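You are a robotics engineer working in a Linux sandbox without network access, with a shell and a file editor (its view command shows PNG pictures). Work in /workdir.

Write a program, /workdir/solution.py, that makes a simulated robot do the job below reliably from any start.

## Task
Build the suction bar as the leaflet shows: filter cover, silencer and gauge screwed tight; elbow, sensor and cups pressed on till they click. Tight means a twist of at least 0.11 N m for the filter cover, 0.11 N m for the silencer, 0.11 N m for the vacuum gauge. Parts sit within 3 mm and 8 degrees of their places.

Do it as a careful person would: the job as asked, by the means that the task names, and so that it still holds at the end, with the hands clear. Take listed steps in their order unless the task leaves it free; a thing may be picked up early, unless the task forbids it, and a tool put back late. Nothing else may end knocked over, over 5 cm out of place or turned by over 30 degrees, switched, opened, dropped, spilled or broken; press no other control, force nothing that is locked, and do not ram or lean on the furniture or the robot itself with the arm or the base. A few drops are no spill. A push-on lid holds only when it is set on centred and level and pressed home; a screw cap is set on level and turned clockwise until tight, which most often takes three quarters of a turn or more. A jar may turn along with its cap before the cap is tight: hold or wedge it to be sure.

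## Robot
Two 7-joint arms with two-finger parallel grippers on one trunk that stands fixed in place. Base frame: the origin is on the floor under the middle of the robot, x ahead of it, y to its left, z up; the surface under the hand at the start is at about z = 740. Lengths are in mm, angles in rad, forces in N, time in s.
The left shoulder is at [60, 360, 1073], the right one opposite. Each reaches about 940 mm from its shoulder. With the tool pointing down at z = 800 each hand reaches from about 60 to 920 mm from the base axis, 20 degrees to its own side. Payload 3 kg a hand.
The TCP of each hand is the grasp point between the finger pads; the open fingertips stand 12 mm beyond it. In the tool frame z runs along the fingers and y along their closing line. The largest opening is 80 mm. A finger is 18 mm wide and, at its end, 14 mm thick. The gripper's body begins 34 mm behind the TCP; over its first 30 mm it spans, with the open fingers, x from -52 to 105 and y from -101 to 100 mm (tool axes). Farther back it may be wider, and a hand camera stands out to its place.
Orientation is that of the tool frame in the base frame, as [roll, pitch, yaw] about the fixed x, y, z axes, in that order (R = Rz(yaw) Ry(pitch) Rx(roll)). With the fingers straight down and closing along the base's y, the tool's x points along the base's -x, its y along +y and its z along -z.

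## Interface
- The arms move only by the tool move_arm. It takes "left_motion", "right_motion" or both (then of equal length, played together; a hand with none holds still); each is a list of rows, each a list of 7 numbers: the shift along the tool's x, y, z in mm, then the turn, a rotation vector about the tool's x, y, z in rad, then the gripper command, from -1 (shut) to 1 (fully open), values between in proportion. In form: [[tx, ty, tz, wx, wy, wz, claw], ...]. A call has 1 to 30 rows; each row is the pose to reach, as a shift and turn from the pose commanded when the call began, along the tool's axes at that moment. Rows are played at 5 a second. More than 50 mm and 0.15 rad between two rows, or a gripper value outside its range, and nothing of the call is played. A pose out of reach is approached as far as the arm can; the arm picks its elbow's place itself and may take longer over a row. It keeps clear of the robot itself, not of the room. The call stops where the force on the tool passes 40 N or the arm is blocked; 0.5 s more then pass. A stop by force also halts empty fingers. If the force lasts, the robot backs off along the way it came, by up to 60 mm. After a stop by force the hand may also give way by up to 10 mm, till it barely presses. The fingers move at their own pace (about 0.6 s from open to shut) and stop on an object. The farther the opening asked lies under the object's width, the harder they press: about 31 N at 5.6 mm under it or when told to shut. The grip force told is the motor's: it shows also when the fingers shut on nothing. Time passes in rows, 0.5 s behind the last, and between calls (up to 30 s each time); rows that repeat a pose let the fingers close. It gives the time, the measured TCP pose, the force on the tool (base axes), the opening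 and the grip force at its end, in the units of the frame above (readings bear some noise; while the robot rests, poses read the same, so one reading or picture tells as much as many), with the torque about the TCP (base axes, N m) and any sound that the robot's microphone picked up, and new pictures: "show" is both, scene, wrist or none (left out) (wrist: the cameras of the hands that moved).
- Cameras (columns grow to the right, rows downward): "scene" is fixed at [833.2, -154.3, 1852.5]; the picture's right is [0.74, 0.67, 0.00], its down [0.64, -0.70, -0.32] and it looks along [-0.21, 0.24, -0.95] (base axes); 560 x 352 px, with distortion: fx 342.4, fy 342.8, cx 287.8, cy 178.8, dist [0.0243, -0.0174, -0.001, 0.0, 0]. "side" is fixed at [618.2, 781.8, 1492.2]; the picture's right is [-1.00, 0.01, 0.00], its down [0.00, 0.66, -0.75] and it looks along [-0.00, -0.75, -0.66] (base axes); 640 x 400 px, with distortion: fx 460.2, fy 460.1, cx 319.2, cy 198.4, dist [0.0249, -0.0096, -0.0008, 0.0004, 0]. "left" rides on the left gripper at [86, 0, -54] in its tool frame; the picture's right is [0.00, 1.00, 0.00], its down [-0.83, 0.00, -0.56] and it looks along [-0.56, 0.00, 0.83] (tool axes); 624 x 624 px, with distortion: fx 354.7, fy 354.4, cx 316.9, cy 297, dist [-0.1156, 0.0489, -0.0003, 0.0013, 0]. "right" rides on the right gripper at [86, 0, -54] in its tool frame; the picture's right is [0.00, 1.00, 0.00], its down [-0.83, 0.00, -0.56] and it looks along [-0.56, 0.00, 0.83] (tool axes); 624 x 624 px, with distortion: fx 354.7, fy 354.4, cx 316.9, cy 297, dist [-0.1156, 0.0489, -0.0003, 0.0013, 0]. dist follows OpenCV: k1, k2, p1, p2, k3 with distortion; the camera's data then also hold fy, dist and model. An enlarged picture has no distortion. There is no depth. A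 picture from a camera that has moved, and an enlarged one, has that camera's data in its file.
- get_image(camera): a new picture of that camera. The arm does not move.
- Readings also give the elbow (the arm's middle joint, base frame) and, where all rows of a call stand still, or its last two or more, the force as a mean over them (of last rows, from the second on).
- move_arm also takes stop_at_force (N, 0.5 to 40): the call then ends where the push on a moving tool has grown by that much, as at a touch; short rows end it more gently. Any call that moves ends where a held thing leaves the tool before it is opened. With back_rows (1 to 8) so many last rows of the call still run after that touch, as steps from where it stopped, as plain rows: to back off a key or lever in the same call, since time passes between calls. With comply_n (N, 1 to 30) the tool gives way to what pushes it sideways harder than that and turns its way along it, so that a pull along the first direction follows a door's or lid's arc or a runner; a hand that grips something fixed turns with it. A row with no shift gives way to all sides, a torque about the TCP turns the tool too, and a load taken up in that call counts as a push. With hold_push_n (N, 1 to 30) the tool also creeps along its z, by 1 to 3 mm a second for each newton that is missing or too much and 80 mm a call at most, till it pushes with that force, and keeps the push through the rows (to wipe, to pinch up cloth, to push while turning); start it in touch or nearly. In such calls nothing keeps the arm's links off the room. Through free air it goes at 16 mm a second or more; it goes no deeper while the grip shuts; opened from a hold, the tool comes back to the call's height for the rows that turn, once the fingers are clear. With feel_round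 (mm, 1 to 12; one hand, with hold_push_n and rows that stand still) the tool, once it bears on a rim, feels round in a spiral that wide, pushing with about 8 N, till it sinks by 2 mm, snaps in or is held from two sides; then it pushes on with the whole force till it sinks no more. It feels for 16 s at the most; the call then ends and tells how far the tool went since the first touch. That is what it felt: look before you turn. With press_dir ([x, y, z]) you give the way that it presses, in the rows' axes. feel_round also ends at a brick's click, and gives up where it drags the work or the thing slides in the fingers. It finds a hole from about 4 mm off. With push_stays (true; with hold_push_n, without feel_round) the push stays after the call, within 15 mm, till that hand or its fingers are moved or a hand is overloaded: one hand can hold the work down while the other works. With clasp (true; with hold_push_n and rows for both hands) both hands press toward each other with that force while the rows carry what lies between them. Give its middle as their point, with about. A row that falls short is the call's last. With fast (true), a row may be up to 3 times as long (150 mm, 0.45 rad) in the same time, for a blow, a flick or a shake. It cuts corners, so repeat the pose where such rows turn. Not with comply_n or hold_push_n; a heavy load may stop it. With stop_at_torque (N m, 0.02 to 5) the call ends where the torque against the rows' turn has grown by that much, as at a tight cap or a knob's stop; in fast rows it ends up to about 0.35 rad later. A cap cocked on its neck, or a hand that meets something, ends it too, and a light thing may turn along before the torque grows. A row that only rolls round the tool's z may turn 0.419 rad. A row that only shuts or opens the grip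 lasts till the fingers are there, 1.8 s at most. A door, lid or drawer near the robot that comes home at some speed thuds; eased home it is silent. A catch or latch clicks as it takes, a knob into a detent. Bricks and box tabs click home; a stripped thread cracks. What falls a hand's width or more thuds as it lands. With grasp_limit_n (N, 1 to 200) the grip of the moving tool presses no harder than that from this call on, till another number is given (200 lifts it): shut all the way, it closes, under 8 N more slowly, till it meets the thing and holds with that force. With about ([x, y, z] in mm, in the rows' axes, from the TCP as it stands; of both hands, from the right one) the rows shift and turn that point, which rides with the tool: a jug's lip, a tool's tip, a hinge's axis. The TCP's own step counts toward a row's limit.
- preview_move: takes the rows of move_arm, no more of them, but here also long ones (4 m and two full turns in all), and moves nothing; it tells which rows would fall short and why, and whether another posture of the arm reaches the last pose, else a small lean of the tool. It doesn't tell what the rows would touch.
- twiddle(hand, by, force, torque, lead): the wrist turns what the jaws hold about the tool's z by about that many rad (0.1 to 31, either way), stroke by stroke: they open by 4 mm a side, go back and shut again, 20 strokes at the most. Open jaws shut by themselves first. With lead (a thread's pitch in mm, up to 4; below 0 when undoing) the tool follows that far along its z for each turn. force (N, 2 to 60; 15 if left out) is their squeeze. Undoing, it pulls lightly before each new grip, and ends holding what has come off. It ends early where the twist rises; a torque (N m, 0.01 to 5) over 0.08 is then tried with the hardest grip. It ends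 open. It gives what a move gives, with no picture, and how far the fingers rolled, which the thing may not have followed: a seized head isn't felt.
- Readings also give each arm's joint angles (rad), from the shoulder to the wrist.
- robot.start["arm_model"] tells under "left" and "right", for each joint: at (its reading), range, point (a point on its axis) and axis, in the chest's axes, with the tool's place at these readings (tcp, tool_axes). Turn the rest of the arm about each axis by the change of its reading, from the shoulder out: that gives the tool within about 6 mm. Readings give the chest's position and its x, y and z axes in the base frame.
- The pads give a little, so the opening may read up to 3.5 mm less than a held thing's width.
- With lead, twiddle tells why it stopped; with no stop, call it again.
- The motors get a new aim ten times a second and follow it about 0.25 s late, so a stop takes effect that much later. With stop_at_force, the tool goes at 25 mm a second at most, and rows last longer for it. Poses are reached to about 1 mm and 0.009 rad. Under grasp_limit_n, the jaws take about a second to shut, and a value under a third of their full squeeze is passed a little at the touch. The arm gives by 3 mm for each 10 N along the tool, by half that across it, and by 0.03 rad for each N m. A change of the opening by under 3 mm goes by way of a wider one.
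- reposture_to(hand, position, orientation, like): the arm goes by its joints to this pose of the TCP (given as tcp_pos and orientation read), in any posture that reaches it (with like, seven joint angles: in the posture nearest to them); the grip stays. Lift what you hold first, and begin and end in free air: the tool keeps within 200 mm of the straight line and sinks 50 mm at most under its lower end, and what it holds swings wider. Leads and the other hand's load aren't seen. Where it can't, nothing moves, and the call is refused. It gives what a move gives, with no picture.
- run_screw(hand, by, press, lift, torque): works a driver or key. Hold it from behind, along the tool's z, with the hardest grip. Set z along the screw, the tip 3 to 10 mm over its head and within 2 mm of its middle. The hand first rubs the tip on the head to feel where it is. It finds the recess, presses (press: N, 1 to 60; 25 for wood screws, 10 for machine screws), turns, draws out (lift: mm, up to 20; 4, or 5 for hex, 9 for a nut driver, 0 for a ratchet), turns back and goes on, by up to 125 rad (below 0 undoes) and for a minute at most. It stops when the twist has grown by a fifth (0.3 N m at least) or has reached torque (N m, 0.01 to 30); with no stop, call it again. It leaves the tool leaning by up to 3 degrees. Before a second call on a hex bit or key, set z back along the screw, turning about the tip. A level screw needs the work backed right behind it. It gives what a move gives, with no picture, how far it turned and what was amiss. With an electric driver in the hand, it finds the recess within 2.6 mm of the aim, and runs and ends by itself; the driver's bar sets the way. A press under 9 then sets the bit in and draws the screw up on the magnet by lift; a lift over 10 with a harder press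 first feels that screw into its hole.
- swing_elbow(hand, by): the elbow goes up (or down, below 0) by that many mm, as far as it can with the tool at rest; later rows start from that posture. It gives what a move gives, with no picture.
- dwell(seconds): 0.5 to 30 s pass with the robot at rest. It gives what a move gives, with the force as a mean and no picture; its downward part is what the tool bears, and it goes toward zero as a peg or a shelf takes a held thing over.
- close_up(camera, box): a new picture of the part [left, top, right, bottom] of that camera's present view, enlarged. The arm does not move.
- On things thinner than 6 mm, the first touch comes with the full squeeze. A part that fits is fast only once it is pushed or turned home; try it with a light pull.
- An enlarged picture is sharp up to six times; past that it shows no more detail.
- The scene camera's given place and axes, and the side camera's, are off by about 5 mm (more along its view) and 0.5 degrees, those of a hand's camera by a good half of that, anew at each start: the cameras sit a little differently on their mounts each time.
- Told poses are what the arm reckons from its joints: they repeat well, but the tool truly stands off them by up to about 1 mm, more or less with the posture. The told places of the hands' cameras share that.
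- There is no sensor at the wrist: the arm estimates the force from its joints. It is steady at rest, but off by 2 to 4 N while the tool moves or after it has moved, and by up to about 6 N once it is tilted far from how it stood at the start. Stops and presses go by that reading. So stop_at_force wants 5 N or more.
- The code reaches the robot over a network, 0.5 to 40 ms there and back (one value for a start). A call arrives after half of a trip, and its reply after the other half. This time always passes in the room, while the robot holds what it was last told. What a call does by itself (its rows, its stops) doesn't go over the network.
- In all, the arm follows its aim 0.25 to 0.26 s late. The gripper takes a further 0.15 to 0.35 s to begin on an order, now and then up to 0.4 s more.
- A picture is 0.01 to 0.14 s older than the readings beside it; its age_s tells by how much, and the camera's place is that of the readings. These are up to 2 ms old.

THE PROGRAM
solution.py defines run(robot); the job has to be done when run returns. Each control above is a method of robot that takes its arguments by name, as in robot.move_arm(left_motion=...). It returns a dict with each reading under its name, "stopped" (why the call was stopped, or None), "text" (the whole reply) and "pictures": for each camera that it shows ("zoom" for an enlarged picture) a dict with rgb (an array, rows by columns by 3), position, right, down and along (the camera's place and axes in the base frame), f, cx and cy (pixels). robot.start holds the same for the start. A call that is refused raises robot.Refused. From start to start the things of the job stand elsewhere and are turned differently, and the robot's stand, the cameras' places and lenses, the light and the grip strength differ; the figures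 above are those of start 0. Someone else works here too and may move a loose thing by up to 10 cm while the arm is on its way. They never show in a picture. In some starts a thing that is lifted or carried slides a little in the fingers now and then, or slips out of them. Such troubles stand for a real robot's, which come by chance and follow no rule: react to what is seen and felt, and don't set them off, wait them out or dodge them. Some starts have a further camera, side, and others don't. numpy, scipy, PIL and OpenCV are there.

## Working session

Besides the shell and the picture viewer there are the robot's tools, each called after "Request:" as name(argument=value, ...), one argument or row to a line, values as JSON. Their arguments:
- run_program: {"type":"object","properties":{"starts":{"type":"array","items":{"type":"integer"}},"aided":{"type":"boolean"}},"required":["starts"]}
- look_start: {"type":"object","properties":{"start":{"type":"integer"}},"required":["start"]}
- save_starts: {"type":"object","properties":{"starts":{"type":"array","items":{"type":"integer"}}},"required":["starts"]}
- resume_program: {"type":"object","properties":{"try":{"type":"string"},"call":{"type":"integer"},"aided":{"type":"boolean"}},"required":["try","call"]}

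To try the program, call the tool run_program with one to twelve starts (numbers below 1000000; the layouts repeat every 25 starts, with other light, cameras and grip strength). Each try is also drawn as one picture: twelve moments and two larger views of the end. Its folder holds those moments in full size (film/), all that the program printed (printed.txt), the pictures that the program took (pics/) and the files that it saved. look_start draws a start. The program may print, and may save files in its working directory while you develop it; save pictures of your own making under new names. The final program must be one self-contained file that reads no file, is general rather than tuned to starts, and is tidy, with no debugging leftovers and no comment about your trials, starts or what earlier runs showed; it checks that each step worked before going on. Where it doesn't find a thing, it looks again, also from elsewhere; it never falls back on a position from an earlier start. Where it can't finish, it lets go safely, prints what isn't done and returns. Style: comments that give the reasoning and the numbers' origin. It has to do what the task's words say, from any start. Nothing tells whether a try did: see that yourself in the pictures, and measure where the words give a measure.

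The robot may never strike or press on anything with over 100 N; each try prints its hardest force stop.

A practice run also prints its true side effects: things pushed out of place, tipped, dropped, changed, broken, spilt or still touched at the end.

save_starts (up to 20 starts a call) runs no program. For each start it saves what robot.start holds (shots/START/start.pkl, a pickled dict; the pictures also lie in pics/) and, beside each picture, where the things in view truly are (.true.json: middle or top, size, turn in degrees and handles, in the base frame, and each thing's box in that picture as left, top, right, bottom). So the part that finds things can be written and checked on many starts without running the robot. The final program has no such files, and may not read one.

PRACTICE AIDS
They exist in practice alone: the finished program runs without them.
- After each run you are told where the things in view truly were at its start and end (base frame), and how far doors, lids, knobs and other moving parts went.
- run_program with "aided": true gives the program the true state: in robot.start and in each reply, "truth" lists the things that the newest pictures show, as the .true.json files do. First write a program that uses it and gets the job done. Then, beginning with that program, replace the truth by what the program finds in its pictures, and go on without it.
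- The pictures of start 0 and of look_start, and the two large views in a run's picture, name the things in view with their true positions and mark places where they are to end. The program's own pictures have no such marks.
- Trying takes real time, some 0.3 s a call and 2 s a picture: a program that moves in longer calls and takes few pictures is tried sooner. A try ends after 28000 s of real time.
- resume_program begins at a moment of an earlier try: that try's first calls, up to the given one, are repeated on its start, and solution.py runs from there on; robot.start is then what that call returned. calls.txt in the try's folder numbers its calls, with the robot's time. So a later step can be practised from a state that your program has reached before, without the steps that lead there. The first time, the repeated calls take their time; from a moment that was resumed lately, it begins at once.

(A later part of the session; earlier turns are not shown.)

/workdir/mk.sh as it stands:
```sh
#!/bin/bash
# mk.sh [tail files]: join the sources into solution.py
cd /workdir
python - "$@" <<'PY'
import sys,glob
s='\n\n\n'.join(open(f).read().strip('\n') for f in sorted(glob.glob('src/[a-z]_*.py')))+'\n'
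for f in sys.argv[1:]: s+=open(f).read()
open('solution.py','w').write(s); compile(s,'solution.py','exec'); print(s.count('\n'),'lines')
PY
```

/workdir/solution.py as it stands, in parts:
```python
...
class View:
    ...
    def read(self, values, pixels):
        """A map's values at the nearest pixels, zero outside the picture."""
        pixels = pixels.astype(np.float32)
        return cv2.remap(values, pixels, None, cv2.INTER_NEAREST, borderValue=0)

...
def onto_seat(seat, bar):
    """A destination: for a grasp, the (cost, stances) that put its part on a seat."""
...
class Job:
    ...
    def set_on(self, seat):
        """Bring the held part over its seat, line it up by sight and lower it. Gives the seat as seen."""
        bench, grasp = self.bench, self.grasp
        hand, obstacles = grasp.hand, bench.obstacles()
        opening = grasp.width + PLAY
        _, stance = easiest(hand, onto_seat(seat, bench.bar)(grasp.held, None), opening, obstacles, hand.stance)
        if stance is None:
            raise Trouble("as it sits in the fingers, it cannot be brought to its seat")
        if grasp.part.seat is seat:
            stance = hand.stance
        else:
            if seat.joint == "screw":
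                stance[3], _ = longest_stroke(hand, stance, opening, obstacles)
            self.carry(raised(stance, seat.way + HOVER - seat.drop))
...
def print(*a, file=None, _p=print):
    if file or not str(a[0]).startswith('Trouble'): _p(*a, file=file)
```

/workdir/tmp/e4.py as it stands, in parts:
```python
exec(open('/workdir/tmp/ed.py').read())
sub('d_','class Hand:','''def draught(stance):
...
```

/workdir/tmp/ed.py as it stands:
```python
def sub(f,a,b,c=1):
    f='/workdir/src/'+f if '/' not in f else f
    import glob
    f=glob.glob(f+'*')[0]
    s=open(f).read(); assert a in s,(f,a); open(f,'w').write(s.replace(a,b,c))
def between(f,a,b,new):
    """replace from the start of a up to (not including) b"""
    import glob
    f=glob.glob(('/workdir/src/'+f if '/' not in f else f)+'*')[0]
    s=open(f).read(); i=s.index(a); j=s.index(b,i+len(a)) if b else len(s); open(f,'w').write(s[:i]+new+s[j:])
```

```bash
cd /workdir && python - <<'E'
exec(open('tmp/ed.py').read())
sub('g_','onto_seat(seat, bench.bar)(grasp.held, None)','onto_seat(seat, bench.bar)(grasp)')
E
cat > tmp/lint.py <<'E'
"""poor man's lint: undefined globals, unknown attributes, unused defs/locals, long lines, call arity"""
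import ast,sys,builtins,symtable,re,collections
s=open('solution.py').read(); t=ast.parse(s)
for i,l in enumerate(s.splitlines(),1):
    if len(l)>120: print('long',i,len(l))
top=symtable.symtable(s,'s','exec'); G={x.get_name() for x in top.get_symbols() if x.is_assigned() or x.is_imported() or x.is_namespace()}
def walk(tb):
    for x in tb.get_symbols():
        if x.is_global() and x.is_referenced() and x.get_name() not in G and not hasattr(builtins,x.get_name()): print('undefined',x.get_name(),tb.get_name())
    for c in tb.get_children(): walk(c)
walk(top)
words=collections.Counter()
for n in ast.walk(t):
    if isinstance(n,ast.Name) and isinstance(n.ctx,ast.Load): words[n.id]+=1
    if isinstance(n,ast.Attribute) and isinstance(n.ctx,ast.Load): words[n.attr]+=1
defs=collections.defaultdict(list)
for n in ast.walk(t):
    if isinstance(n,ast.FunctionDef):
        defs[n.name].append(n)
        if not words[n.name] and not n.name.startswith('__') and n.name!='run': print('unused def',n.name)
        st={x.id for x in ast.walk(n) if isinstance(x,ast.Name) and isinstance(x.ctx,ast.Store)}|{a.arg for a in n.args.args}
        ld={x.id for x in ast.walk(n) if isinstance(x,ast.Name) and isinstance(x.ctx,ast.Load)}
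        for u in st-ld-{'_','self'}: print('unused local',u,'in',n.name)
for g in G:
    if not words[g] and g!='run': print('unused global',g)
own=set(defs)|{n.attr for n in ast.walk(t) if isinstance(n,ast.Attribute) and isinstance(n.ctx,ast.Store)}|{x.target.id for c in ast.walk(t) if isinstance(c,ast.ClassDef) for x in c.body if isinstance(x,ast.AnnAssign)}
for a in own-set(defs):
    if not words[a]: print('unused attr',a)
import numpy as np
ext=set()
for n in ast.walk(t):
    if isinstance(n,ast.Attribute) and n.attr not in own:
        r=n
        while isinstance(r,ast.Attribute): r=r.value
        if not(isinstance(r,ast.Name) and r.id in('np','cv2','itertools','Rotation','copy')) and not any(hasattr(k,n.attr) for k in(np.ndarray,list,dict,str)): ext.add(n.attr)
print('foreign attrs',sorted(ext))
for n in ast.walk(t):
    if isinstance(n,ast.Call):
        name=n.func.id if isinstance(n.func,ast.Name) else n.func.attr if isinstance(n.func,ast.Attribute) else None
        if name in defs and not name.startswith('__') and not any(isinstance(a,ast.Starred) for a in n.args):
            if isinstance(n.func,ast.Attribute) and isinstance(n.func.value,ast.Name) and n.func.value.id in('np','cv2'): continue
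            ok=False
            for d in defs[name]:
                A=[a.arg for a in d.args.args if a.arg!='self']; need=len(A)-len(d.args.defaults); kw=[k.arg for k in n.keywords if k.arg]
                given=set(A[:len(n.args)])|set(kw)
                ok|=(len(n.args)<=len(A) or bool(d.args.vararg)) and all(a in given for a in A[:need]) and (all(k in A for k in kw) or bool(d.args.kwarg))
            if not ok: print('arity',n.lineno,name)
E
./mk.sh && python tmp/lint.py
```

```text
1978 lines
long 919 121
long 1088 123
long 1093 128
long 1276 121
long 1464 121
foreign attrs ['Refused', 'as_matrix', 'as_rotvec', 'close_up', 'get_image', 'move_arm', 'normal', 'query', 'start', 'x']
arity 74 norm
arity 359 turned
arity 382 turned
arity 205 turned
arity 352 turned
arity 368 turned
arity 373 turned
arity 377 turned
arity 386 turned
arity 390 turned
arity 392 side
arity 406 turned
arity 256 turned
arity 262 turned
arity 261 turned
arity 260 turned
arity 259 turned
```

```bash
cd /workdir && ./mk.sh tmp/dev.py tmp/drop.py
```

```text
2159 lines
```

Request:
run_program(
  starts=[44,45],
  aided=true,
)

```text
start 44: the program ran to its end; ended at 2347 s after 966 calls; force stops 0; side effects: none; picture: runs/028_start44/film.png
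truly, at the start (base frame, mm): coil spring middle [743.0, 344.0, 763.0], turned -82.0 degrees; brass bush middle [750.0, 293.0, 757.0], turned -82.0 degrees; coil spring middle [789.0, 350.0, 763.0], turned -82.0 degrees; brass bush middle [796.0, 299.0, 757.0], turned -82.0 degrees; coil spring middle [834.0, 357.0, 763.0], turned -82.0 degrees; brass bush middle [841.0, 305.0, 757.0], turned -82.0 degrees; coil spring middle [880.0, 363.0, 763.0], turned -82.0 degrees; brass bush middle [887.0, 312.0, 757.0], turned -82.0 degrees; white filter middle [649.0, 198.0, 761.0], turned -96.0 degrees; ejector cartridge middle [636.0, 78.0, 766.0], turned -96.0 degrees; suction cup middle [742.0, -238.0, 765.0], turned -126.0 degrees; suction cup middle [815.0, -290.0, 765.0], turned -126.0 degrees; suction cup middle [697.0, -301.0, 765.0], turned -126.0 degrees; suction cup middle [770.0, -354.0, 765.0], turned -126.0 degrees; air elbow middle [657.0, 263.0, 763.0], turned -96.0 degrees; filter cover middle [643.0, 138.0, 769.0], turned -96.0 degrees
truly, at the end (base frame, mm): coil spring middle [834.0, 186.0, 789.0], turned -91.0 degrees; brass bush middle [966.0, 183.0, 750.0], turned 138.0 degrees; coil spring middle [834.0, 95.0, 789.0], turned -100.0 degrees; brass bush middle [834.0, 95.0, 813.0], turned -92.0 degrees; coil spring middle [835.0, 4.0, 789.0], turned -84.0 degrees; brass bush middle [834.0, 4.0, 813.0], turned -102.0 degrees; coil spring middle [834.0, -86.0, 789.0], turned -43.0 degrees; brass bush middle [834.0, -86.0, 813.0], turned -126.0 degrees; white filter middle [906.0, 159.0, 750.0], turned -131.0 degrees; ejector cartridge middle [853.0, 83.0, 776.0], turned 106.0 degrees; suction cup middle [834.0, 5.0, 840.0], turned -106.0 degrees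; suction cup middle [816.0, -290.0, 765.0], turned -126.0 degrees; suction cup middle [834.0, -86.0, 840.0], turned -120.0 degrees; suction cup middle [834.0, 95.0, 840.0], turned -96.0 degrees; air elbow middle [788.0, 206.0, 785.0], turned -90.0 degrees; filter cover middle [642.0, 138.0, 769.0], turned -96.0 degrees
Not fitted: filter cover, silencer, cup.

start 45: the program ran to its end; ended at 2725 s after 1045 calls; force stops 1, the hardest at 40 N; side effects: none; picture: runs/028_start45/film.png
truly, at the start (base frame, mm): coil spring middle [682.0, 329.0, 763.0], turned -62.0 degrees; brass bush middle [706.0, 283.0, 757.0], turned -62.0 degrees; coil spring middle [722.0, 350.0, 763.0], turned -62.0 degrees; brass bush middle [747.0, 305.0, 757.0], turned -62.0 degrees; coil spring middle [763.0, 372.0, 763.0], turned -62.0 degrees; brass bush middle [787.0, 326.0, 757.0], turned -62.0 degrees; coil spring middle [804.0, 394.0, 763.0], turned -62.0 degrees; brass bush middle [828.0, 348.0, 757.0], turned -62.0 degrees; white filter middle [638.0, 131.0, 761.0], turned -87.0 degrees; ejector cartridge middle [645.0, 11.0, 766.0], turned -87.0 degrees; suction cup middle [798.0, -216.0, 765.0], turned -113.0 degrees; suction cup middle [881.0, -251.0, 765.0], turned -113.0 degrees; suction cup middle [768.0, -288.0, 765.0], turned -113.0 degrees; suction cup middle [850.0, -323.0, 765.0], turned -113.0 degrees; air elbow middle [635.0, 197.0, 763.0], turned -87.0 degrees; filter cover middle [642.0, 71.0, 769.0], turned -87.0 degrees
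truly, at the end (base frame, mm): coil spring middle [886.0, 183.0, 748.0], turned -2.0 degrees; brass bush middle [834.0, 4.0, 813.0], turned -65.0 degrees; coil spring middle [835.0, 95.0, 789.0], turned -74.0 degrees; brass bush middle [834.0, 95.0, 813.0], turned -72.0 degrees; coil spring middle [833.0, -86.0, 789.0], turned -133.0 degrees; brass bush middle [834.0, -86.0, 813.0], turned 83.0 degrees; coil spring middle [833.0, 4.0, 789.0], turned -112.0 degrees; brass bush middle [828.0, 348.0, 757.0], turned -62.0 degrees; white filter middle [788.0, 132.0, 793.0], turned -107.0 degrees; ejector cartridge middle [788.0, 50.0, 788.0], turned 20.0 degrees; suction cup middle [834.0, 4.0, 840.0], turned -84.0 degrees; suction cup middle [881.0, -252.0, 765.0], turned -111.0 degrees; suction cup middle [834.0, -86.0, 840.0], turned -63.0 degrees; suction cup middle [851.0, -324.0, 765.0], turned -113.0 degrees; air elbow middle [788.0, 206.0, 785.0], turned -90.0 degrees; filter cover middle [788.0, 132.0, 792.0], turned 2.0 degrees
Stopped: row 1 steps farther than a row can; nothing moved.
Not fitted: bush, cup, cup.
```

```bash
cd /workdir && cat tmp/lg.sh tmp/rg.sh; for s in 44 45; do echo == $s; grep -E 'DROP|GAVE|TROUBLE|IDENT|SEARCH|BERTH|DOWN|END' runs/028_start$s/log.txt runs/028_start$s/*/log.txt 2>/dev/null -h| cut -c1-170; done
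```

```text
#!/bin/bash
# lg.sh run pattern [n]: compact log lines
grep -E "$2" /workdir/runs/$1/log.txt | sed -E 's/ +/ /g; s/\[ /[/g; s/^\[([0-9]+) [0-9.]+\]/\1/; s/-0\. /0 /g; s/\. / /g; s/; the commanded.*//' | cut -c1-${W:-200} | head -${3:-200}
#!/bin/bash
# rg.sh run from to
awk -F'[][ ]+' -v a=$2 -v b=$3 '$2>=a && $2<=b' /workdir/runs/${1/_/_start}/log.txt | grep -vE "${X:-spot}" | sed -E "s/ +/ /g; s/\[ /[/g; s/^\[([0-9]+) [0-9.]+\]/\1/; s/ Mz [-0-9.]+//; s/, 'press_dir[^}]*//; s/'//g; s/the force on the tool changed by as much as was asked/F/; s/stop_at_/@/" | cut -c1-${W:-170}
== 44
[ 20   26.2]   SEARCH spring False [743.6 344.5 747.4]
[ 22   61.9]   SEARCHED missing 0 [788.9 350.2 761.5] s0 TRUE d [ 0.1 -0.2  1.5] tilt 0 vs 0
[ 61  121.9]   DROP spring at [729.   45.  872.3]
[ 61  121.9] TROUBLE the left hand did not get to its place (dropped on purpose)
[ 63  124.1]   SEARCH spring True [730.4  44.4 868.6]
[ 83  190.2]   IDENT spring 0.49 [727.1  30.2 754.3] s0 29s TRUE d [-0.1  0.8  0.7] tilt 0 vs 0
[ 83  190.2]   SEARCHED missing 0 [727.1  30.2 754.3] s0 TRUE d [-0.1  0.8  0.7] tilt 0 vs 0
[110  273.9]   DROP spring at [818.9 322.6 872.8]
[110  273.9] TROUBLE the left hand did not get to its place (dropped on purpose)
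[112  276.1]   SEARCH spring True [821.6 322.4 869.8]
[120  299.6]   IDENT spring 0.59 [855.1 345.1 763.1] s1 18s TRUE d [-0.1  0.9 -0.1] tilt 0 vs 1
[120  299.6]   SEARCHED missing 0 [855.1 345.1 763.1] s1 TRUE d [-0.1  0.9 -0.1] tilt 0 vs 1
[145  368.3]   DROP bush at [834.2 185.4 867. ] [966.0, 183.0, 750.0] t90
[145  368.3] TROUBLE the left hand did not get to its place (dropped on purpose)
[150  374.4]   SEARCH bush True [834.6 185.3 863. ]
[167  398.1]   IDENT bush 0.19 [885.3 309.4 758.9] s85 6s TRUE d [ 1.7  2.6 -1.9] tilt 0 vs 85
[183  427.7]   IDENT bush 0.18 [887.1 310.  757.4] s89 6s TRUE d [-0.1  2.  -0.4] tilt 0 vs 89
[189  447.3]   IDENT bush 0.18 [886.7 312.2 757.9] s93 9s TRUE d [ 0.3 -0.2 -0.9] tilt 0 vs 93
[308  602.2]   IDENT bush 0.06 [792.3 -33.  775. ] s92 14s TRUE far
[308  602.2] GAVE UP 4 the bush is nowhere to be seen
[348  675.8]   DROP bush at [727.9  42.5 864.2] [966.0, 183.0, 750.0] t90
[348  675.8] TROUBLE the left hand did not get to its place (dropped on purpose)
[350  678.5]   SEARCH bush True [730.4  41.8 861.2]
[358  695.3]   IDENT bush 0.95 [731.4  51.7 749. ] s0 7s TRUE d [0.6 1.3 0. ] tilt 0 vs 0
[358  695.3]   SEARCHED missing 0 [731.4  51.7 749. ] s0 TRUE d [0.6 1.3 0. ] tilt 0 vs 0
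[385  748.8]   DROP filter at [788.9 133.1 869.1] [906.0, 159.0, 750.0] t90
[385  748.8] TROUBLE the left hand did not get to its place (dropped on purpose)
[390  754.5]   SEARCH filter True [788.9 133.1 865.1]
[400  784.1]   IDENT filter 0.73 [905.5 158.5 750.5] s91 8s TRUE d [ 0.5  0.5 -0.5] tilt 90 vs 91
[400  784.1]   SEARCHED missing 0 [905.5 158.5 750.5] s91 TRUE d [ 0.5  0.5 -0.5] tilt 90 vs 91
[400  784.1] TROUBLE no hand can take it where it lies
[400  784.1]   SEARCH filter True [905.5 158.5 750.5]
[408  810.3]   IDENT filter 0.73 [905.9 158.2 749.9] s90 7s TRUE d [0.1 0.8 0.1] tilt 90 vs 90
[408  810.3]   SEARCHED missing 0 [905.9 158.2 749.9] s90 TRUE d [0.1 0.8 0.1] tilt 90 vs 90
[408  810.3] TROUBLE no hand can take it where it lies
[408  810.3]   SEARCH filter True [905.9 158.2 749.9]
[416  834.8]   IDENT filter 0.86 [906.5 157.8 749.5] s90 5s TRUE d [-0.5  1.2  0.5] tilt 90 vs 90
[416  834.8]   SEARCHED missing 0 [906.5 157.8 749.5] s90 TRUE d [-0.5  1.2  0.5] tilt 90 vs 90
[416  834.8] TROUBLE no hand can take it where it lies
[416  834.8]   SEARCH filter True [906.5 157.8 749.5]
[424  858.7]   IDENT filter 0.87 [906.  158.1 749.8] s90 8s TRUE d [-0.   0.9  0.2] tilt 90 vs 90
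[424  858.7]   SEARCHED missing 0 [906.  158.1 749.8] s90 TRUE d [-0.   0.9  0.2] tilt 90 vs 90
[424  858.7] TROUBLE no hand can take it where it lies
[424  858.7]   SEARCH filter True [906.  158.1 749.8]
[432  886.7]   IDENT filter 0.76 [905.8 158.4 749.5] s91 7s TRUE d [0.2 0.6 0.5] tilt 90 vs 91
[432  886.7]   SEARCHED missing 0 [905.8 158.4 749.5] s91 TRUE d [0.2 0.6 0.5] tilt 90 vs 91
[432  886.7] TROUBLE no hand can take it where it lies
[432  886.7]   SEARCH filter True [905.8 158.4 749.5]
[440  913.0]   IDENT filter 0.86 [905.9 158.2 749.6] s90 8s TRUE d [0.1 0.8 0.4] tilt 90 vs 90
[440  913.0]   SEARCHED missing 0 [905.9 158.2 749.6] s90 TRUE d [0.1 0.8 0.4] tilt 90 vs 90
[440  913.0] TROUBLE no hand can take it where it lies
[440  913.0]   SEARCH filter True [905.9 158.2 749.6]
[448  939.6]   IDENT filter 0.72 [906.7 157.6 749.4] s90 6s TRUE d [-0.7  1.4  0.6] tilt 90 vs 90
[448  939.6]   SEARCHED missing 0 [906.7 157.6 749.4] s90 TRUE d [-0.7  1.4  0.6] tilt 90 vs 90
[448  939.6] TROUBLE no hand can take it where it lies
[448  939.6]   SEARCH filter True [906.7 157.6 749.4]
[456  963.5]   IDENT filter 0.87 [905.9 158.2 749.7] s90 5s TRUE d [0.1 0.8 0.3] tilt 90 vs 90
[456  963.5]   SEARCHED missing 0 [905.9 158.2 749.7] s90 TRUE d [0.1 0.8 0.3] tilt 90 vs 90
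[456  963.5] TROUBLE no hand can take it where it lies
[456  963.5]   SEARCH filter True [905.9 158.2 749.7]
[464  987.4]   IDENT filter 0.86 [906.5 158.4 749.5] s90 7s TRUE d [-0.5  0.6  0.5] tilt 90 vs 90
[464  987.4]   SEARCHED missing 0 [906.5 158.4 749.5] s90 TRUE d [-0.5  0.6  0.5] tilt 90 vs 90
[464  987.4] TROUBLE no hand can take it where it lies
[464  987.4]   SEARCH filter True [906.5 158.4 749.5]
[472 1014.0]   IDENT filter 0.86 [906.1 158.1 749.7] s90 5s TRUE d [-0.1  0.9  0.3] tilt 90 vs 90
[472 1014.0]   SEARCHED missing 0 [906.1 158.1 749.7] s90 TRUE d [-0.1  0.9  0.3] tilt 90 vs 90
[472 1014.0] TROUBLE no hand can take it where it lies
[472 1014.0]   SEARCH filter True [906.1 158.1 749.7]
[480 1037.1]   IDENT filter 0.86 [906.3 157.8 749.7] s90 6s TRUE d [-0.3  1.2  0.3] tilt 90 vs 90
[480 1037.1]   SEARCHED missing 0 [906.3 157.8 749.7] s90 TRUE d [-0.3  1.2  0.3] tilt 90 vs 90
[480 1037.1] TROUBLE no hand can take it where it lies
[480 1037.1] GAVE UP 8 the filter could not be fitted
[489 1058.4]   DROP ejector cartridge at [788.3  49.8 879.6] [853.0, 83.0, 776.0] t89
[489 1058.4] TROUBLE the left hand did not get to its place (dropped on purpose)
[494 1065.0]   SEARCH ejector cartridge True [788.3  49.8 875.6]
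[502 1084.0]   IDENT cartridge 0.78 [852.5  82.1 776. ] s90 8s TRUE d [ 0.5  0.9 -0. ] tilt 89 vs 90
[502 1084.0]   SEARCHED missing 0 [852.5  82.1 776. ] s90 TRUE d [ 0.5  0.9 -0. ] tilt 89 vs 90
[502 1084.0] TROUBLE no hand can take it where it lies
[502 1084.0]   SEARCH ejector cartridge True [852.5  82.1 776. ]
[511 1115.2]   IDENT cartridge 0.79 [852.8  81.9 775.8] s91 11s TRUE d [0.2 1.1 0.2] tilt 89 vs 91
[511 1115.2]   SEARCHED missing 0 [852.8  81.9 775.8] s91 TRUE d [0.2 1.1 0.2] tilt 89 vs 91
[511 1115.2] TROUBLE no hand can take it where it lies
[511 1115.2]   SEARCH ejector cartridge True [852.8  81.9 775.8]
[519 1146.3]   IDENT cartridge 0.78 [852.7  82.3 776. ] s91 6s TRUE d [ 0.3  0.7 -0. ] tilt 89 vs 91
[519 1146.3]   SEARCHED missing 0 [852.7  82.3 776. ] s91 TRUE d [ 0.3  0.7 -0. ] tilt 89 vs 91
[519 1146.3] TROUBLE no hand can take it where it lies
[519 1146.3]   SEARCH ejector cartridge True [852.7  82.3 776. ]
[527 1172.8]   IDENT cartridge 0.79 [852.7  81.9 776.1] s91 6s TRUE d [ 0.3  1.1 -0.1] tilt 89 vs 91
[527 1172.8]   SEARCHED missing 0 [852.7  81.9 776.1] s91 TRUE d [ 0.3  1.1 -0.1] tilt 89 vs 91
[527 1172.8] TROUBLE no hand can take it where it lies
[527 1172.8]   SEARCH ejector cartridge True [852.7  81.9 776.1]
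[535 1197.9]   IDENT cartridge 0.79 [852.7  82.2 775.9] s90 9s TRUE d [0.3 0.8 0.1] tilt 89 vs 90
[535 1197.9]   SEARCHED missing 0 [852.7  82.2 775.9] s90 TRUE d [0.3 0.8 0.1] tilt 89 vs 90
[535 1197.9] TROUBLE no hand can take it where it lies
[535 1197.9]   SEARCH ejector cartridge True [852.7  82.2 775.9]
[543 1226.8]   IDENT cartridge 0.78 [853.1  82.  775.7] s90 9s TRUE d [-0.1  1.   0.3] tilt 89 vs 90
[543 1226.8]   SEARCHED missing 0 [853.1  82.  775.7] s90 TRUE d [-0.1  1.   0.3] tilt 89 vs 90
[543 1226.8] TROUBLE no hand can take it where it lies
[543 1226.8]   SEARCH ejector cartridge True [853.1  82.  775.7]
[551 1256.3]   IDENT cartridge 0.78 [852.7  82.2 776.2] s91 7s TRUE d [ 0.3  0.8 -0.2] tilt 89 vs 91
[551 1256.3]   SEARCHED missing 0 [852.7  82.2 776.2] s91 TRUE d [ 0.3  0.8 -0.2] tilt 89 vs 91
[551 1256.3] TROUBLE no hand can take it where it lies
[551 1256.3]   SEARCH ejector cartridge True [852.7  82.2 776.2]
[559 1282.3]   IDENT cartridge 0.77 [852.9  81.9 775.8] s90 7s TRUE d [0.1 1.1 0.2] tilt 89 vs 90
[559 1282.3]   SEARCHED missing 0 [852.9  81.9 775.8] s90 TRUE d [0.1 1.1 0.2] tilt 89 vs 90
[559 1282.3] TROUBLE no hand can take it where it lies
[559 1282.3]   SEARCH ejector cartridge True [852.9  81.9 775.8]
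[577 1329.2]   IDENT cartridge 0.75 [852.9  81.9 776. ] s89 7s TRUE d [0.1 1.1 0. ] tilt 89 vs 89
[577 1329.2]   SEARCHED missing 0 [852.9  81.9 776. ] s89 TRUE d [0.1 1.1 0. ] tilt 89 vs 89
[577 1329.2] TROUBLE no hand can take it where it lies
[577 1329.2]   SEARCH ejector cartridge True [852.9  81.9 776. ]
[585 1356.1]   IDENT cartridge 0.78 [852.8  81.9 776.1] s90 9s TRUE d [ 0.2  1.1 -0.1] tilt 89 vs 90
[585 1356.1]   SEARCHED missing 0 [852.8  81.9 776.1] s90 TRUE d [ 0.2  1.1 -0.1] tilt 89 vs 90
[585 1356.1] TROUBLE no hand can take it where it lies
[585 1356.1]   SEARCH ejector cartridge True [852.8  81.9 776.1]
[593 1384.0]   IDENT cartridge 0.75 [853.   82.  775.6] s89 8s TRUE d [0.  1.  0.4] tilt 89 vs 89
[593 1384.0]   SEARCHED missing 0 [853.   82.  775.6] s89 TRUE d [0.  1.  0.4] tilt 89 vs 89
[593 1384.0] TROUBLE no hand can take it where it lies
[593 1384.0] GAVE UP 9 the ejector cartridge could not be fitted
[603 1411.9]   DROP gauge at [641.2 -39.8 876.5]
[603 1411.9] TROUBLE the right hand did not get to its place (dropped on purpose)
[605 1414.4]   SEARCH gauge True [641.2 -39.8 872.5]
[618 1460.4]   IDENT gauge 0.82 [551.9 -12.3 755.3] s180 8s 
[618 1460.4]   SEARCHED missing 0 [551.9 -12.3 755.3] s180 
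[622 1482.1] TROUBLE the hand touched something on its way down
[624 1484.0]   SEARCH gauge True [551.9 -12.7 755.4]
[634 1512.1]   IDENT gauge 0.82 [551.8 -12.5 755.4] s180 9s 
[634 1512.1]   SEARCHED missing 0 [551.8 -12.5 755.4] s180 
[640 1537.9]   BERTH [702.    2.  759.4] s90 y180
[644 1546.9]   DOWN [702.4   2.3 763.2] s116 [168.6 -15.7]
[653 1565.6]   IDENT gauge 0.79 [710.6  -1.9 759.8] s93 15s 
[660 1605.1]   BERTH [702.    2.  755.4] s0 y0
[665 1624.1]   DOWN [702.1   2.  757.2] s13 [198.7  49.7]
[675 1644.5]   IDENT gauge 0.80 [697.3   0.4 756. ] s0 13s 
[741 1765.6]   DROP sensor at [ 622.5 -102.5  878.5]
[741 1765.6] TROUBLE the right hand did not get to its place (dropped on purpose)
[743 1767.8]   SEARCH sensor True [ 622.5 -102.5  874.5]
[751 1786.6]   IDENT sensor 0.95 [ 615.9 -102.4  763.1] s0 11s 
[751 1786.6]   SEARCHED missing 0 [ 615.9 -102.4  763.1] s0 
[778 1838.5]   DROP elbow at [788.7 201.3 844.6] [801.0, 196.0, 777.0] t90
[778 1838.5] TROUBLE the left hand did not get to its place (dropped on purpose)
[783 1846.6]   SEARCH elbow True [788.7 199.7 840.9]
[791 1866.2]   IDENT elbow 0.56 [802.6 189.7 777.8] s91 30s TRUE d [ 0.2  0.6 -0.3] tilt 90 vs 91
[791 1866.2]   SEARCHED missing 0 [802.6 189.7 777.8] s91 TRUE d [ 0.2  0.6 -0.3] tilt 90 vs 91
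[798 1912.0]   BERTH [702.    2.  747.4] s90 y180
[801 1922.5]   DOWN [701.8   1.9 747.7] s90 [-32.2  -0.1]
[809 1936.2]   IDENT elbow 0.45 [706.6 -10.3 747.9] s89 23s TRUE d [-0.1  0.2 -3.3] tilt 90 vs 89
[816 1977.9]   BERTH [702.    2.  747.4] s90 y180
[820 1987.8]   DOWN [702.1   2.1 751.7] s72 [191.5   0.2]
[830 2008.9]   IDENT elbow 0.54 [702.2   0.  747.7] s90 26s TRUE d [ 1.   0.7 -2.5] tilt 90 vs 90
[833 2047.3] TROUBLE the right hand has no room to take it
[841 2063.8]   BERTH [702.    2.  747.4] s90 y180
[845 2073.8]   DOWN [702.1   2.1 747.5] s90 [12. -0.]
[855 2095.5]   IDENT elbow 0.55 [701.6   1.4 747.7] s90 24s TRUE d [ 0.2  0.3 -2.3] tilt 90 vs 90
[862 2138.5]   BERTH [702.    2.  747.4] s90 y180
[866 2148.9]   DOWN [701.7   1.7 747.6] s90 [12.3  0. ]
[876 2169.9]   IDENT elbow 0.57 [700.2   0.9 748.1] s90 30s TRUE d [ 0.5  0.9 -0.6] tilt 90 vs 90
[904 2248.1]   DROP cup at [ 729.1 -126.1  882.8]
[904 2248.1] TROUBLE the right hand did not get to its place (dropped on purpose)
[906 2250.5]   SEARCH cup True [ 730.2 -125.8  879. ]
[914 2264.6]   IDENT cup 0.84 [ 726.4 -147.6  756.8] s0 9s TRUE d [-0.4 -0.4  0.2] tilt 0 vs 0
[914 2264.6]   SEARCHED missing 0 [ 726.4 -147.6  756.8] s0 TRUE d [-0.4 -0.4  0.2] tilt 0 vs 0
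[966 2346.8] END cpu 887.487111134 MB 462
== 45
[ 20   25.5]   SEARCH spring False [681.2 329.  747. ]
[ 27   64.9]   SEARCHED missing 0 [805.  392.7 761.4] s0 TRUE d [-1.   1.3  1.6] tilt 0 vs 0
[ 36   81.6]   DROP spring at [834.2 186.2 873.5] [886.0, 183.0, 748.0] t90
[ 36   81.6] TROUBLE the left hand did not get to its place (dropped on purpose)
[ 41   86.7]   SEARCH spring True [834.7 186.  869.5]
[ 58  138.9]   IDENT spring 0.59 [886.3 183.3 746.9] s90 28s TRUE d [-0.3 -0.3  1.1] tilt 90 vs 90
[ 58  138.9]   SEARCHED missing 0 [886.3 183.3 746.9] s90 TRUE d [-0.3 -0.3  1.1] tilt 90 vs 90
[ 58  138.9] TROUBLE no hand can take it where it lies
[ 58  138.9]   SEARCH spring True [886.3 183.3 746.9]
[ 73  215.8]   IDENT spring 0.57 [885.9 183.3 747.2] s90 29s TRUE d [ 0.1 -0.3  0.8] tilt 90 vs 90
[ 73  215.8]   SEARCHED missing 0 [885.9 183.3 747.2] s90 TRUE d [ 0.1 -0.3  0.8] tilt 90 vs 90
[ 73  215.8] TROUBLE no hand can take it where it lies
[ 73  215.8]   SEARCH spring True [885.9 183.3 747.2]
[ 88  291.7]   IDENT spring 0.58 [886.3 183.2 746.8] s90 26s TRUE d [-0.3 -0.2  1.2] tilt 90 vs 90
[ 88  291.7]   SEARCHED missing 0 [886.3 183.2 746.8] s90 TRUE d [-0.3 -0.2  1.2] tilt 90 vs 90
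[ 88  291.7] TROUBLE no hand can take it where it lies
[ 88  291.7]   SEARCH spring True [886.3 183.2 746.8]
[103  356.2]   IDENT spring 0.58 [886.1 183.4 747.3] s90 18s TRUE d [-0.1 -0.4  0.7] tilt 90 vs 90
[103  356.2]   SEARCHED missing 0 [886.1 183.4 747.3] s90 TRUE d [-0.1 -0.4  0.7] tilt 90 vs 90
[103  356.2] TROUBLE no hand can take it where it lies
[103  356.2]   SEARCH spring True [886.1 183.4 747.3]
[118  410.0]   IDENT spring 0.58 [886.3 183.  747.2] s90 17s TRUE d [-0.3 -0.   0.8] tilt 90 vs 90
[118  410.0]   SEARCHED missing 0 [886.3 183.  747.2] s90 TRUE d [-0.3 -0.   0.8] tilt 90 vs 90
[118  410.0] TROUBLE no hand can take it where it lies
[118  410.0]   SEARCH spring True [886.3 183.  747.2]
[133  464.7]   IDENT spring 0.58 [886.3 183.5 746.5] s90 20s TRUE d [-0.3 -0.5  1.5] tilt 90 vs 90
[133  464.7]   SEARCHED missing 0 [886.3 183.5 746.5] s90 TRUE d [-0.3 -0.5  1.5] tilt 90 vs 90
[133  464.7] TROUBLE no hand can take it where it lies
[133  464.7]   SEARCH spring True [886.3 183.5 746.5]
[148  534.9]   IDENT spring 0.58 [886.3 183.6 747. ] s90 28s TRUE d [-0.3 -0.6  1. ] tilt 90 vs 90
[148  534.9]   SEARCHED missing 0 [886.3 183.6 747. ] s90 TRUE d [-0.3 -0.6  1. ] tilt 90 vs 90
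[148  534.9] TROUBLE no hand can take it where it lies
[148  534.9]   SEARCH spring True [886.3 183.6 747. ]
[163  599.8]   IDENT spring 0.58 [886.  183.3 747.4] s90 28s TRUE d [ 0.  -0.3  0.6] tilt 90 vs 90
[163  599.8]   SEARCHED missing 0 [886.  183.3 747.4] s90 TRUE d [ 0.  -0.3  0.6] tilt 90 vs 90
[163  599.8] TROUBLE no hand can take it where it lies
[163  599.8]   SEARCH spring True [886.  183.3 747.4]
[178  685.2]   IDENT spring 0.56 [886.5 183.4 747.3] s90 32s TRUE d [-0.5 -0.4  0.7] tilt 90 vs 90
[178  685.2]   SEARCHED missing 0 [886.5 183.4 747.3] s90 TRUE d [-0.5 -0.4  0.7] tilt 90 vs 90
[178  685.2] TROUBLE no hand can take it where it lies
[178  685.2]   SEARCH spring True [886.5 183.4 747.3]
[193  755.1]   IDENT spring 0.57 [885.9 183.1 747.2] s90 32s TRUE d [ 0.1 -0.1  0.8] tilt 90 vs 90
[193  755.1]   SEARCHED missing 0 [885.9 183.1 747.2] s90 TRUE d [ 0.1 -0.1  0.8] tilt 90 vs 90
[193  755.1] TROUBLE no hand can take it where it lies
[193  755.1]   SEARCH spring True [885.9 183.1 747.2]
[208  835.2]   IDENT spring 0.58 [886.1 183.5 747.1] s90 21s TRUE d [-0.1 -0.5  0.9] tilt 90 vs 90
[208  835.2]   SEARCHED missing 0 [886.1 183.5 747.1] s90 TRUE d [-0.1 -0.5  0.9] tilt 90 vs 90
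[208  835.2] TROUBLE no hand can take it where it lies
[208  835.2] GAVE UP 0 the spring could not be fitted
[217  872.5]   DROP spring at [727.6 177.5 874.6] [886.0, 183.0, 748.0] t90
[217  872.5] TROUBLE the left hand did not get to its place (dropped on purpose)
[219  874.5]   SEARCH spring True [728.5 178.1 870.8]
[227  892.8]   IDENT spring 0.57 [726.2 190.1 754. ] s0 21s TRUE d [-0.2 -0.1  1. ] tilt 0 vs 0
[227  892.8]   SEARCHED missing 0 [726.2 190.1 754. ] s0 TRUE d [-0.2 -0.1  1. ] tilt 0 vs 0
[251  950.8]   DROP spring at [739.8 296.8 872.4] [886.0, 183.0, 748.0] t90
[251  950.8] TROUBLE the left hand did not get to its place (dropped on purpose)
[253  953.0]   SEARCH spring True [741.2 297.2 868.7]
[261  972.6]   IDENT spring 0.53 [748.9 325.5 762.3] s0 19s TRUE d [ 0.1 -0.5  0.7] tilt 0 vs 0
[261  972.6]   SEARCHED missing 0 [748.9 325.5 762.3] s0 TRUE d [ 0.1 -0.5  0.7] tilt 0 vs 0
[285 1032.5]   DROP spring at [727.4 -45.5 875.6] [886.0, 183.0, 748.0] t90
[285 1032.5] TROUBLE the left hand did not get to its place (dropped on purpose)
[287 1034.8]   SEARCH spring True [730.  -46.3 872.6]
[309 1099.3]   IDENT spring 0.55 [731.2  -5.  754.5] s0 24s TRUE d [-0.2  0.   0.5] tilt 0 vs 0
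[309 1099.3]   SEARCHED missing 0 [731.2  -5.  754.5] s0 TRUE d [-0.2  0.   0.5] tilt 0 vs 0
[334 1163.0]   DROP bush at [717.3 208.7 866. ]
[334 1163.0] TROUBLE the left hand did not get to its place (dropped on purpose)
[336 1165.2]   SEARCH bush True [717.8 208.6 862. ]
[344 1180.4]   IDENT bush 0.94 [714.2 221.8 748. ] s0 7s TRUE d [-0.2 -0.8  1. ] tilt 0 vs 0
[344 1180.4]   SEARCHED missing 0 [714.2 221.8 748. ] s0 TRUE d [-0.2 -0.8  1. ] tilt 0 vs 0
[383 1244.4]   DROP bush at [728.9 220.2 862.9] [766.0, 251.0, 750.0] t90
[383 1244.4] TROUBLE the left hand did not get to its place (dropped on purpose)
[385 1246.8]   SEARCH bush True [730.8 221.6 859.7]
[394 1263.1]   IDENT bush 0.88 [765.7 250.9 748.5] s90 6s TRUE d [0.3 0.1 1.5] tilt 90 vs 90
[394 1263.1]   SEARCHED missing 0 [765.7 250.9 748.5] s90 TRUE d [0.3 0.1 1.5] tilt 90 vs 90
[400 1285.9]   BERTH [570.   2. 749.] s90 y180
[404 1294.5]   DOWN [570.    2.6 749. ] s90 [-78.6  -0.1]
[412 1310.1]   IDENT bush 0.89 [573.    6.7 748.7] s90 4s TRUE d [0.  0.3 1.3] tilt 90 vs 90
[439 1365.6]   DROP filter at [763.5 132.2 868.2]
[439 1365.6] TROUBLE the left hand did not get to its place (dropped on purpose)
[441 1367.8]   SEARCH filter True [763.5 132.2 864.2]
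[449 1383.2]   IDENT filter 0.80 [737.4 130.6 752.6] s1 6s TRUE d [-0.4  0.4  0.4] tilt 0 vs 1
[449 1383.2]   SEARCHED missing 0 [737.4 130.6 752.6] s1 TRUE d [-0.4  0.4  0.4] tilt 0 vs 1
[473 1422.7]   DROP ejector cartridge at [787.7  49.6 879.3] [710.0, 63.0, 746.0] t90
[473 1422.7] TROUBLE the left hand did not get to its place (dropped on purpose)
[478 1427.2]   SEARCH ejector cartridge True [787.7  49.6 875.3]
[487 1444.3]   IDENT cartridge 0.79 [710.5  62.5 745.4] s90 8s TRUE d [-0.5  0.5  0.6] tilt 90 vs 90
[487 1444.3]   SEARCHED missing 0 [710.5  62.5 745.4] s90 TRUE d [-0.5  0.5  0.6] tilt 90 vs 90
[494 1479.5]   BERTH [570.   2. 757.] s0 y0
[499 1491.1]   DOWN [569.7   2.  758.7] s13 [138.8  51.4]
[509 1514.8]   IDENT cartridge 0.84 [566.    4.7 756.9] s0 9s TRUE d [0.  0.3 1.1] tilt 0 vs 0
[538 1563.8]   DROP filter cover at [788.2 131.6 886.1] [700.0, 40.0, 758.0] t92
[538 1563.8] TROUBLE the left hand did not get to its place (dropped on purpose)
[543 1569.8]   SEARCH filter cover True [788.2 131.6 882.1]
[557 1597.4]   IDENT cover 0.82 [699.5  40.1 757.6] s92 9s TRUE d [ 0.5 -0.1  0.4] tilt 92 vs 92
[557 1597.4]   SEARCHED missing 0 [699.5  40.1 757.6] s92 TRUE d [ 0.5 -0.1  0.4] tilt 92 vs 92
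[564 1631.8]   BERTH [570.    2.  757.3] s92 y180
[568 1642.4]   DOWN [569.9   1.7 757.8] s91 [168.5  -0.1]
[579 1666.6]   IDENT cover 0.82 [569.6   1.8 757.6] s92 6s TRUE d [-0.6  0.2  0.4] tilt 92 vs 92
[586 1693.8]   BERTH [570.   2. 760.] s0 y0
[590 1702.9]   DOWN [570.4   1.9 762.6] s7 [184.8 -36.1]
[600 1726.1]   IDENT cover 0.90 [573.8   1.2 760.4] s0 6s TRUE d [ 0.2 -0.2  0.6] tilt 0 vs 0
[666 1838.9]   DROP silencer at [730.4   9.5 879.2]
[666 1838.9] TROUBLE the left hand did not get to its place (dropped on purpose)
[668 1841.2]   SEARCH silencer True [730.4   9.5 875.2]
[677 1862.6]   IDENT silencer 0.77 [708.   -7.3 754.4] s90 6s 
[677 1862.6]   SEARCHED missing 0 [708.   -7.3 754.4] s90 
[683 1885.2]   BERTH [570.   2. 758.] s0 y0
[687 1894.5]   DOWN [569.7   2.5 761.6] s13 [102.9  49.9]
[696 1915.4]   IDENT silencer 0.86 [567.4  10.8 758.3] s0 6s 
[740 1999.0]   DROP gauge at [719.5 -69.7 876.9]
[740 1999.0] TROUBLE the right hand did not get to its place (dropped on purpose)
[742 2001.3]   SEARCH gauge True [719.5 -69.7 872.9]
[750 2020.5]   IDENT gauge 0.80 [704.1 -78.3 755.8] s0 11s 
[750 2020.5]   SEARCHED missing 0 [704.1 -78.3 755.8] s0 
[812 2134.5]   DROP sensor at [ 788.2 -100.9  824.2]
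[812 2134.5] TROUBLE the right hand did not get to its place (dropped on purpose)
[818 2141.9]   SEARCH sensor True [ 788.2 -100.9  820.2]
[826 2159.3]   IDENT sensor 0.48 [787.7 -90.5 789.5] s150 21s 
[826 2159.3]   SEARCHED missing 0 [787.7 -90.5 789.5] s150 
[832 2191.1]   BERTH [570.    2.  755.1] s180 y-135
[836 2201.3]   DOWN [570.3   2.6 755.2] s176 [-34.    0.1]
[845 2219.5]   IDENT sensor 0.95 [570.6   2.5 754.2] s90 10s 
[852 2250.8]   BERTH [570.   2. 755.] s0 y0
[856 2261.0]   DOWN [570.3   2.2 758.1] s13 [-101.9   49.9]
[864 2275.8]   IDENT sensor 0.96 [569.5  -2.2 755.2] s0 9s 
[892 2335.5]   DROP elbow at [787.2 206.1 873.3] [728.0, 247.0, 747.0] t90
[892 2335.5] TROUBLE the left hand did not get to its place (dropped on purpose)
[897 2341.0]   SEARCH elbow True [787.8 206.1 869.3]
[906 2372.6]   IDENT elbow 0.68 [733.2 249.7 747.1] s90 30s TRUE d [ 0.3 -0.3  0.5] tilt 90 vs 90
[906 2372.6]   SEARCHED missing 0 [733.2 249.7 747.1] s90 TRUE d [ 0.3 -0.3  0.5] tilt 90 vs 90
[912 2413.6]   BERTH [570.   2. 747.] s90 y180
[916 2423.8]   DOWN [570.    2.6 747.5] s90 [-168.9    0.1]
[924 2436.5]   IDENT elbow 0.43 [570.1   2.7 747. ] s90 31s TRUE d [0.  0.5 0.5] tilt 90 vs 90
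[932 2484.4]   BERTH [570.   2. 754.] s0 y0
[936 2493.2]   DOWN [570.8   1.6 756. ] s13 [163.5 -36. ]
[947 2516.8]   IDENT elbow 0.61 [571.7  -2.  754.1] s0 35s TRUE d [0.3 0.1 0.9] tilt 0 vs 0
[987 2603.9] TROUBLE it is not in the fingers, which are 4 mm apart
[989 2607.5]   SEARCH cup True [ 800.9 -216.6  796.2]
[1007 2648.6]   IDENT cup 0.86 [ 807.2 -234.2  764.4] s63 7s TRUE d [-0.2  0.2  0.6] tilt 63 vs 63
[1007 2648.6]   SEARCHED missing 0 [ 807.2 -234.2  764.4] s63 TRUE d [-0.2  0.2  0.6] tilt 63 vs 63
[1026 2682.5] TROUBLE the right hand did not get to its place (out of reach)
[1028 2685.3]   SEARCH cup True [ 882.2 -250.6  763.9]
[1038 2706.1]   IDENT cup 0.84 [ 881.  -251.2  765.5] s0 7s TRUE d [-0.  -0.8 -0.5] tilt 0 vs 0
[1038 2706.1]   SEARCHED missing 0 [ 881.  -251.2  765.5] s0 TRUE d [-0.  -0.8 -0.5] tilt 0 vs 0
[1040 2715.6] TROUBLE the right hand did not get to its place (out of reach)
[1042 2718.3]   SEARCH cup True [ 881.  -251.2  765.5]
[1045 2724.6] END cpu 1202.625628899 MB 464
```

```bash
cd /workdir && X='spot|IDENT' W=200 tmp/rg.sh 028_45 980 990; echo; X='spot|IDENT' W=200 tmp/rg.sh 028_45 1007 1050 | grep -v TRUTH; ls runs/028_start45 | grep -v jpg; tail -25 runs/028_start45/calls.txt | cut -c1-250
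```

```text
980 mv r 1 [832.3 -86. 857.9] yaw -0.18 F [0.8 -0.7 0.5] w 59.3 0.1 {grasp_limit_n: 200} 
981 mv r 3 [831.9 -86.6 896.5] yaw -0.18 F [-0.5 1.2 0.5] w 59.3 0.2 
982 SEATED cup True q 0.79 [-0.4 -0.2 0.2] tilt 0.1 TRUE d [-0.2 0. 0.8] tilt 0 vs 0
982 == SEAT 16 cup
982 PLAN right cost 1.9 [798.5 -216.3 780.3] [190. 24.] w 52+14 uplean 24
983 mv r 7 [796.2 -215.8 833.8] yaw 0.17 F [-1.8 0.4 0.1] w 66.3 0.0 
984 RELOC cup 0.82 [798.4 -215.4 765. ] [-0.1 0.8 0.2 -0. -0. -1.2] TRUE d [-0.4 -0.6 -0. ] tilt 0 vs 0
985 mv r 2 [797.1 -214.9 831. ] yaw 0.28 F [-0.4 0.4 1.4] w 66.3 0.0 
986 mv r 2 [798. -214.3 798.1] yaw 0.28 F [-1.3 -1. 1.1] w 66.3 0.0 {@force: 10.0} 
987 mv r 1 [799.4 -216.9 799.9] yaw 0.28 F [0.1 -2.5 2.4] w 4.2 37.1 
987 TROUBLE it is not in the fingers, which are 4 mm apart
988 mv r 1 [799.4 -218. 799.9] yaw 0.28 F [-1.2 1.1 -0.2] w 59.0 0.0 {grasp_limit_n: 200} 
989 mv r 4 [800.7 -214.6 853.5] yaw 0.19 F [-0.1 -0.3 0.2] w 59.0 0.0 
989 SEARCH cup True [800.9 -216.6 796.2]
990 mv r 26 [812.2 -206.1 953.9] yaw -3.03 F [-1.2 -0.4 2.2] w 79.8 0.1 

1007 SEARCHED missing 0 [807.2 -234.2 764.4] s63 TRUE d [-0.2 0.2 0.6] tilt 63 vs 63
1007 == SEAT 16 cup
1007 PLAN right cost 17.0 [811.1 -242.8 771.5] [114.5 -8. ] w 52+14 uplean 55
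1008 mv r 7 [811.2 -244. 825.3] yaw -1.14 F [-3. 0.5 -1.2] w 65.8 0.0 
1009 RELOC cup 0.88 [807.5 -233.7 764.5] [0.5 0.6 0.2 0. 0. -0.6] TRUE d [-0.5 -0.3 0.5] tilt 63 vs 63
1010 mv r 1 [810.9 -242.9 820.5] yaw -1.15 F [-2.5 0.9 1.6] w 65.8 0.1 
1011 mv r 2 [810.9 -243.2 774.8] yaw -1.15 F [-0.6 -0.4 1.4] w 65.8 0.0 {@force: 10.0} 
1012 mv r 1 [810.9 -243.3 774.9] yaw -1.15 F [-1.2 -0.3 1.4] w 50.4 37.2 
1013 mv r 2 [810.5 -242.9 800.1] yaw -1.15 F [-3.9 -0.1 0.1] w 50.4 37.6 
1014 mv r 19 [829.9 7. 873.9] yaw -0.53 F [-0.4 2.2 2. ] w 50.4 37.3 
1015 LBAR q 0.71 [0.1 -0.1 -0.5 -0.2 0.1 0.1]
1016 HELD cup tool d [-0.7 -0.2 -1.3] swing 3.0 q 0.87 1s TRUE d [-0.5 -1.2 -0.4] tilt 2 vs 3
1017 mv r 1 [829.1 5.8 866.8] yaw -0.53 F [-1.6 -0.6 1.8] w 50.4 36.7 
1018 mv r 8 [829.6 6.3 856.7] yaw -0.53 F [-0.6 4.1 3.4] w 50.4 36.7 {@force: 10.0} 
1019 mv r 5 [830.2 6.4 852.8] yaw -0.53 F [2.2 2.3 11.3] w 50.4 37.5 {@force: 14.0} HEARD snap
1019 SET foot-home [0.6 0.3 0.3] [150.1 58. ]
1020 mv r 1 [830.3 6.4 852.8] yaw -0.53 F [-0.5 2.5 9.6] w 50.4 36.7 
1021 mv r 1 [829.8 6.9 850.8] yaw -0.53 F [-0.2 3.5 5.3] w 51.5 3.3 {grasp_limit_n: 3} 
1022 mv r 1 [829.7 6.9 850.7] yaw -0.53 F [-0.8 1.8 1.8] w 59.3 0.0 {grasp_limit_n: 200} 
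1023 mv r 3 [829.3 6.9 890.4] yaw -0.53 F [-0.3 -0.3 -0.2] w 59.3 0.0 
1024 SEATED cup True q 0.77 [-0. -0.6 0.6] tilt 0.3 TRUE d [-0.6 -0.1 0.3] tilt 0 vs 0
1024 == SEAT 17 cup
1024 PLAN right cost 7.4 [882.2 -250.6 779.4] [200. 36.] w 52+14 uplean 36
1025 mv r 13 [872.3 -209.3 910.3] yaw 0.20 F [-1.9 0.5 2.3] w 66.3 0.1 
1026 mv r 2 [874.4 -212.9 901.2] yaw 0.22 F [-0.3 1.2 1.3] w 66.3 0.0 
1026 TROUBLE the right hand did not get to its place (out of reach)
1027 mv r 1 [874.2 -213. 900.8] yaw 0.22 F [-2.1 1.6 0.7] w 66.3 0.0 {grasp_limit_n: 200} 
1028 mv r 8 [869.1 -173.8 1008.8] yaw 0.07 F [0.4 1.3 2.2] w 66.3 0.0 
1028 SEARCH cup True [882.2 -250.6 763.9]
1029 mv r 25 [847. -176.6 1006.7] yaw -1.26 F [-1.8 1.8 -0.1] w 80.1 0.0 
1030 mv r 14 [822.6 -229.9 941.6] yaw -2.97 F [-2.7 -0.2 1.6] w 80.1 0.0 
1032 mv r 8 [814.2 -184.5 892. ] yaw 2.35 F [-2.9 0.4 2.8] w 80.1 0.1 
1034 mv r 15 [844.7 -339. 892. ] yaw -1.96 F [-1.9 1.1 1.1] w 80.1 0.0 
1036 mv r 19 [873.4 -257.3 891.3] yaw 0.29 F [-0.7 1. 1.7] w 80.1 0.0 
1037 mv r 1 [874.4 -256.6 891.5] yaw 0.30 F [-0.9 2.1 2.6] w 80.1 0.1 
1038 SEARCHED missing 0 [881. -251.2 765.5] s0 TRUE d [-0. -0.8 -0.5] tilt 0 vs 0
1038 == SEAT 17 cup
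1038 PLAN right cost 6.9 [881. -251.2 781. ] [200. 36.] w 52+14 uplean 36
1039 mv r 5 [877.8 -253.5 889.5] yaw 0.28 F [-0.1 -0.4 0.1] w 66.0 0.1 
1040 mv r 2 [878.5 -252.6 886. ] yaw 0.28 F [-0.5 0. 0.8] w 66.0 0.0 
1040 TROUBLE the right hand did not get to its place (out of reach)
1041 mv r 1 [878.3 -252.6 885.7] yaw 0.28 F [0.9 -0.3 0.5] w 66.0 0.1 {grasp_limit_n: 200} 
1042 mv r 7 [887.2 -248.5 976. ] yaw 0.21 F [-0.6 -0.8 0.6] w 66.0 0.0 
1042 SEARCH cup True [881. -251.2 765.5]
1043 mv r 25 [872.3 -238.8 982.1] yaw -0.70 F [-1.7 -1.4 2. ] w 80.1 0.1 
1045 mv r 9 [560.4 -480.1 983.9] yaw -1.11 F [-1.5 1.2 2.5] w 80.1 0.1 
1045 END cpu 1202.625628899 MB 464
calls.txt
film
film.png
log.txt
pics
printed.txt
rec.pkl
solution.py
1020 2675.3 s move_arm
1021 2676.5 s move_arm
1022 2677.8 s move_arm
1023 2678.9 s move_arm
1024 2678.9 s close_up
1025 2681.8 s move_arm
1026 2682.5 s move_arm
1027 2683.2 s move_arm
1028 2685.3 s move_arm
1029 2688.1 s move_arm
1030 2691.5 s move_arm
1031 2691.5 s close_up
1032 2697.2 s move_arm
1033 2697.2 s close_up
1034 2700.8 s move_arm
1035 2700.8 s close_up
1036 2705.4 s move_arm
1037 2706.1 s move_arm
1038 2706.1 s close_up
1039 2714.9 s move_arm
1040 2715.6 s move_arm
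1041 2716.3 s move_arm
1042 2718.3 s move_arm
1043 2720.9 s move_arm
1044 2724.6 s move_arm
```

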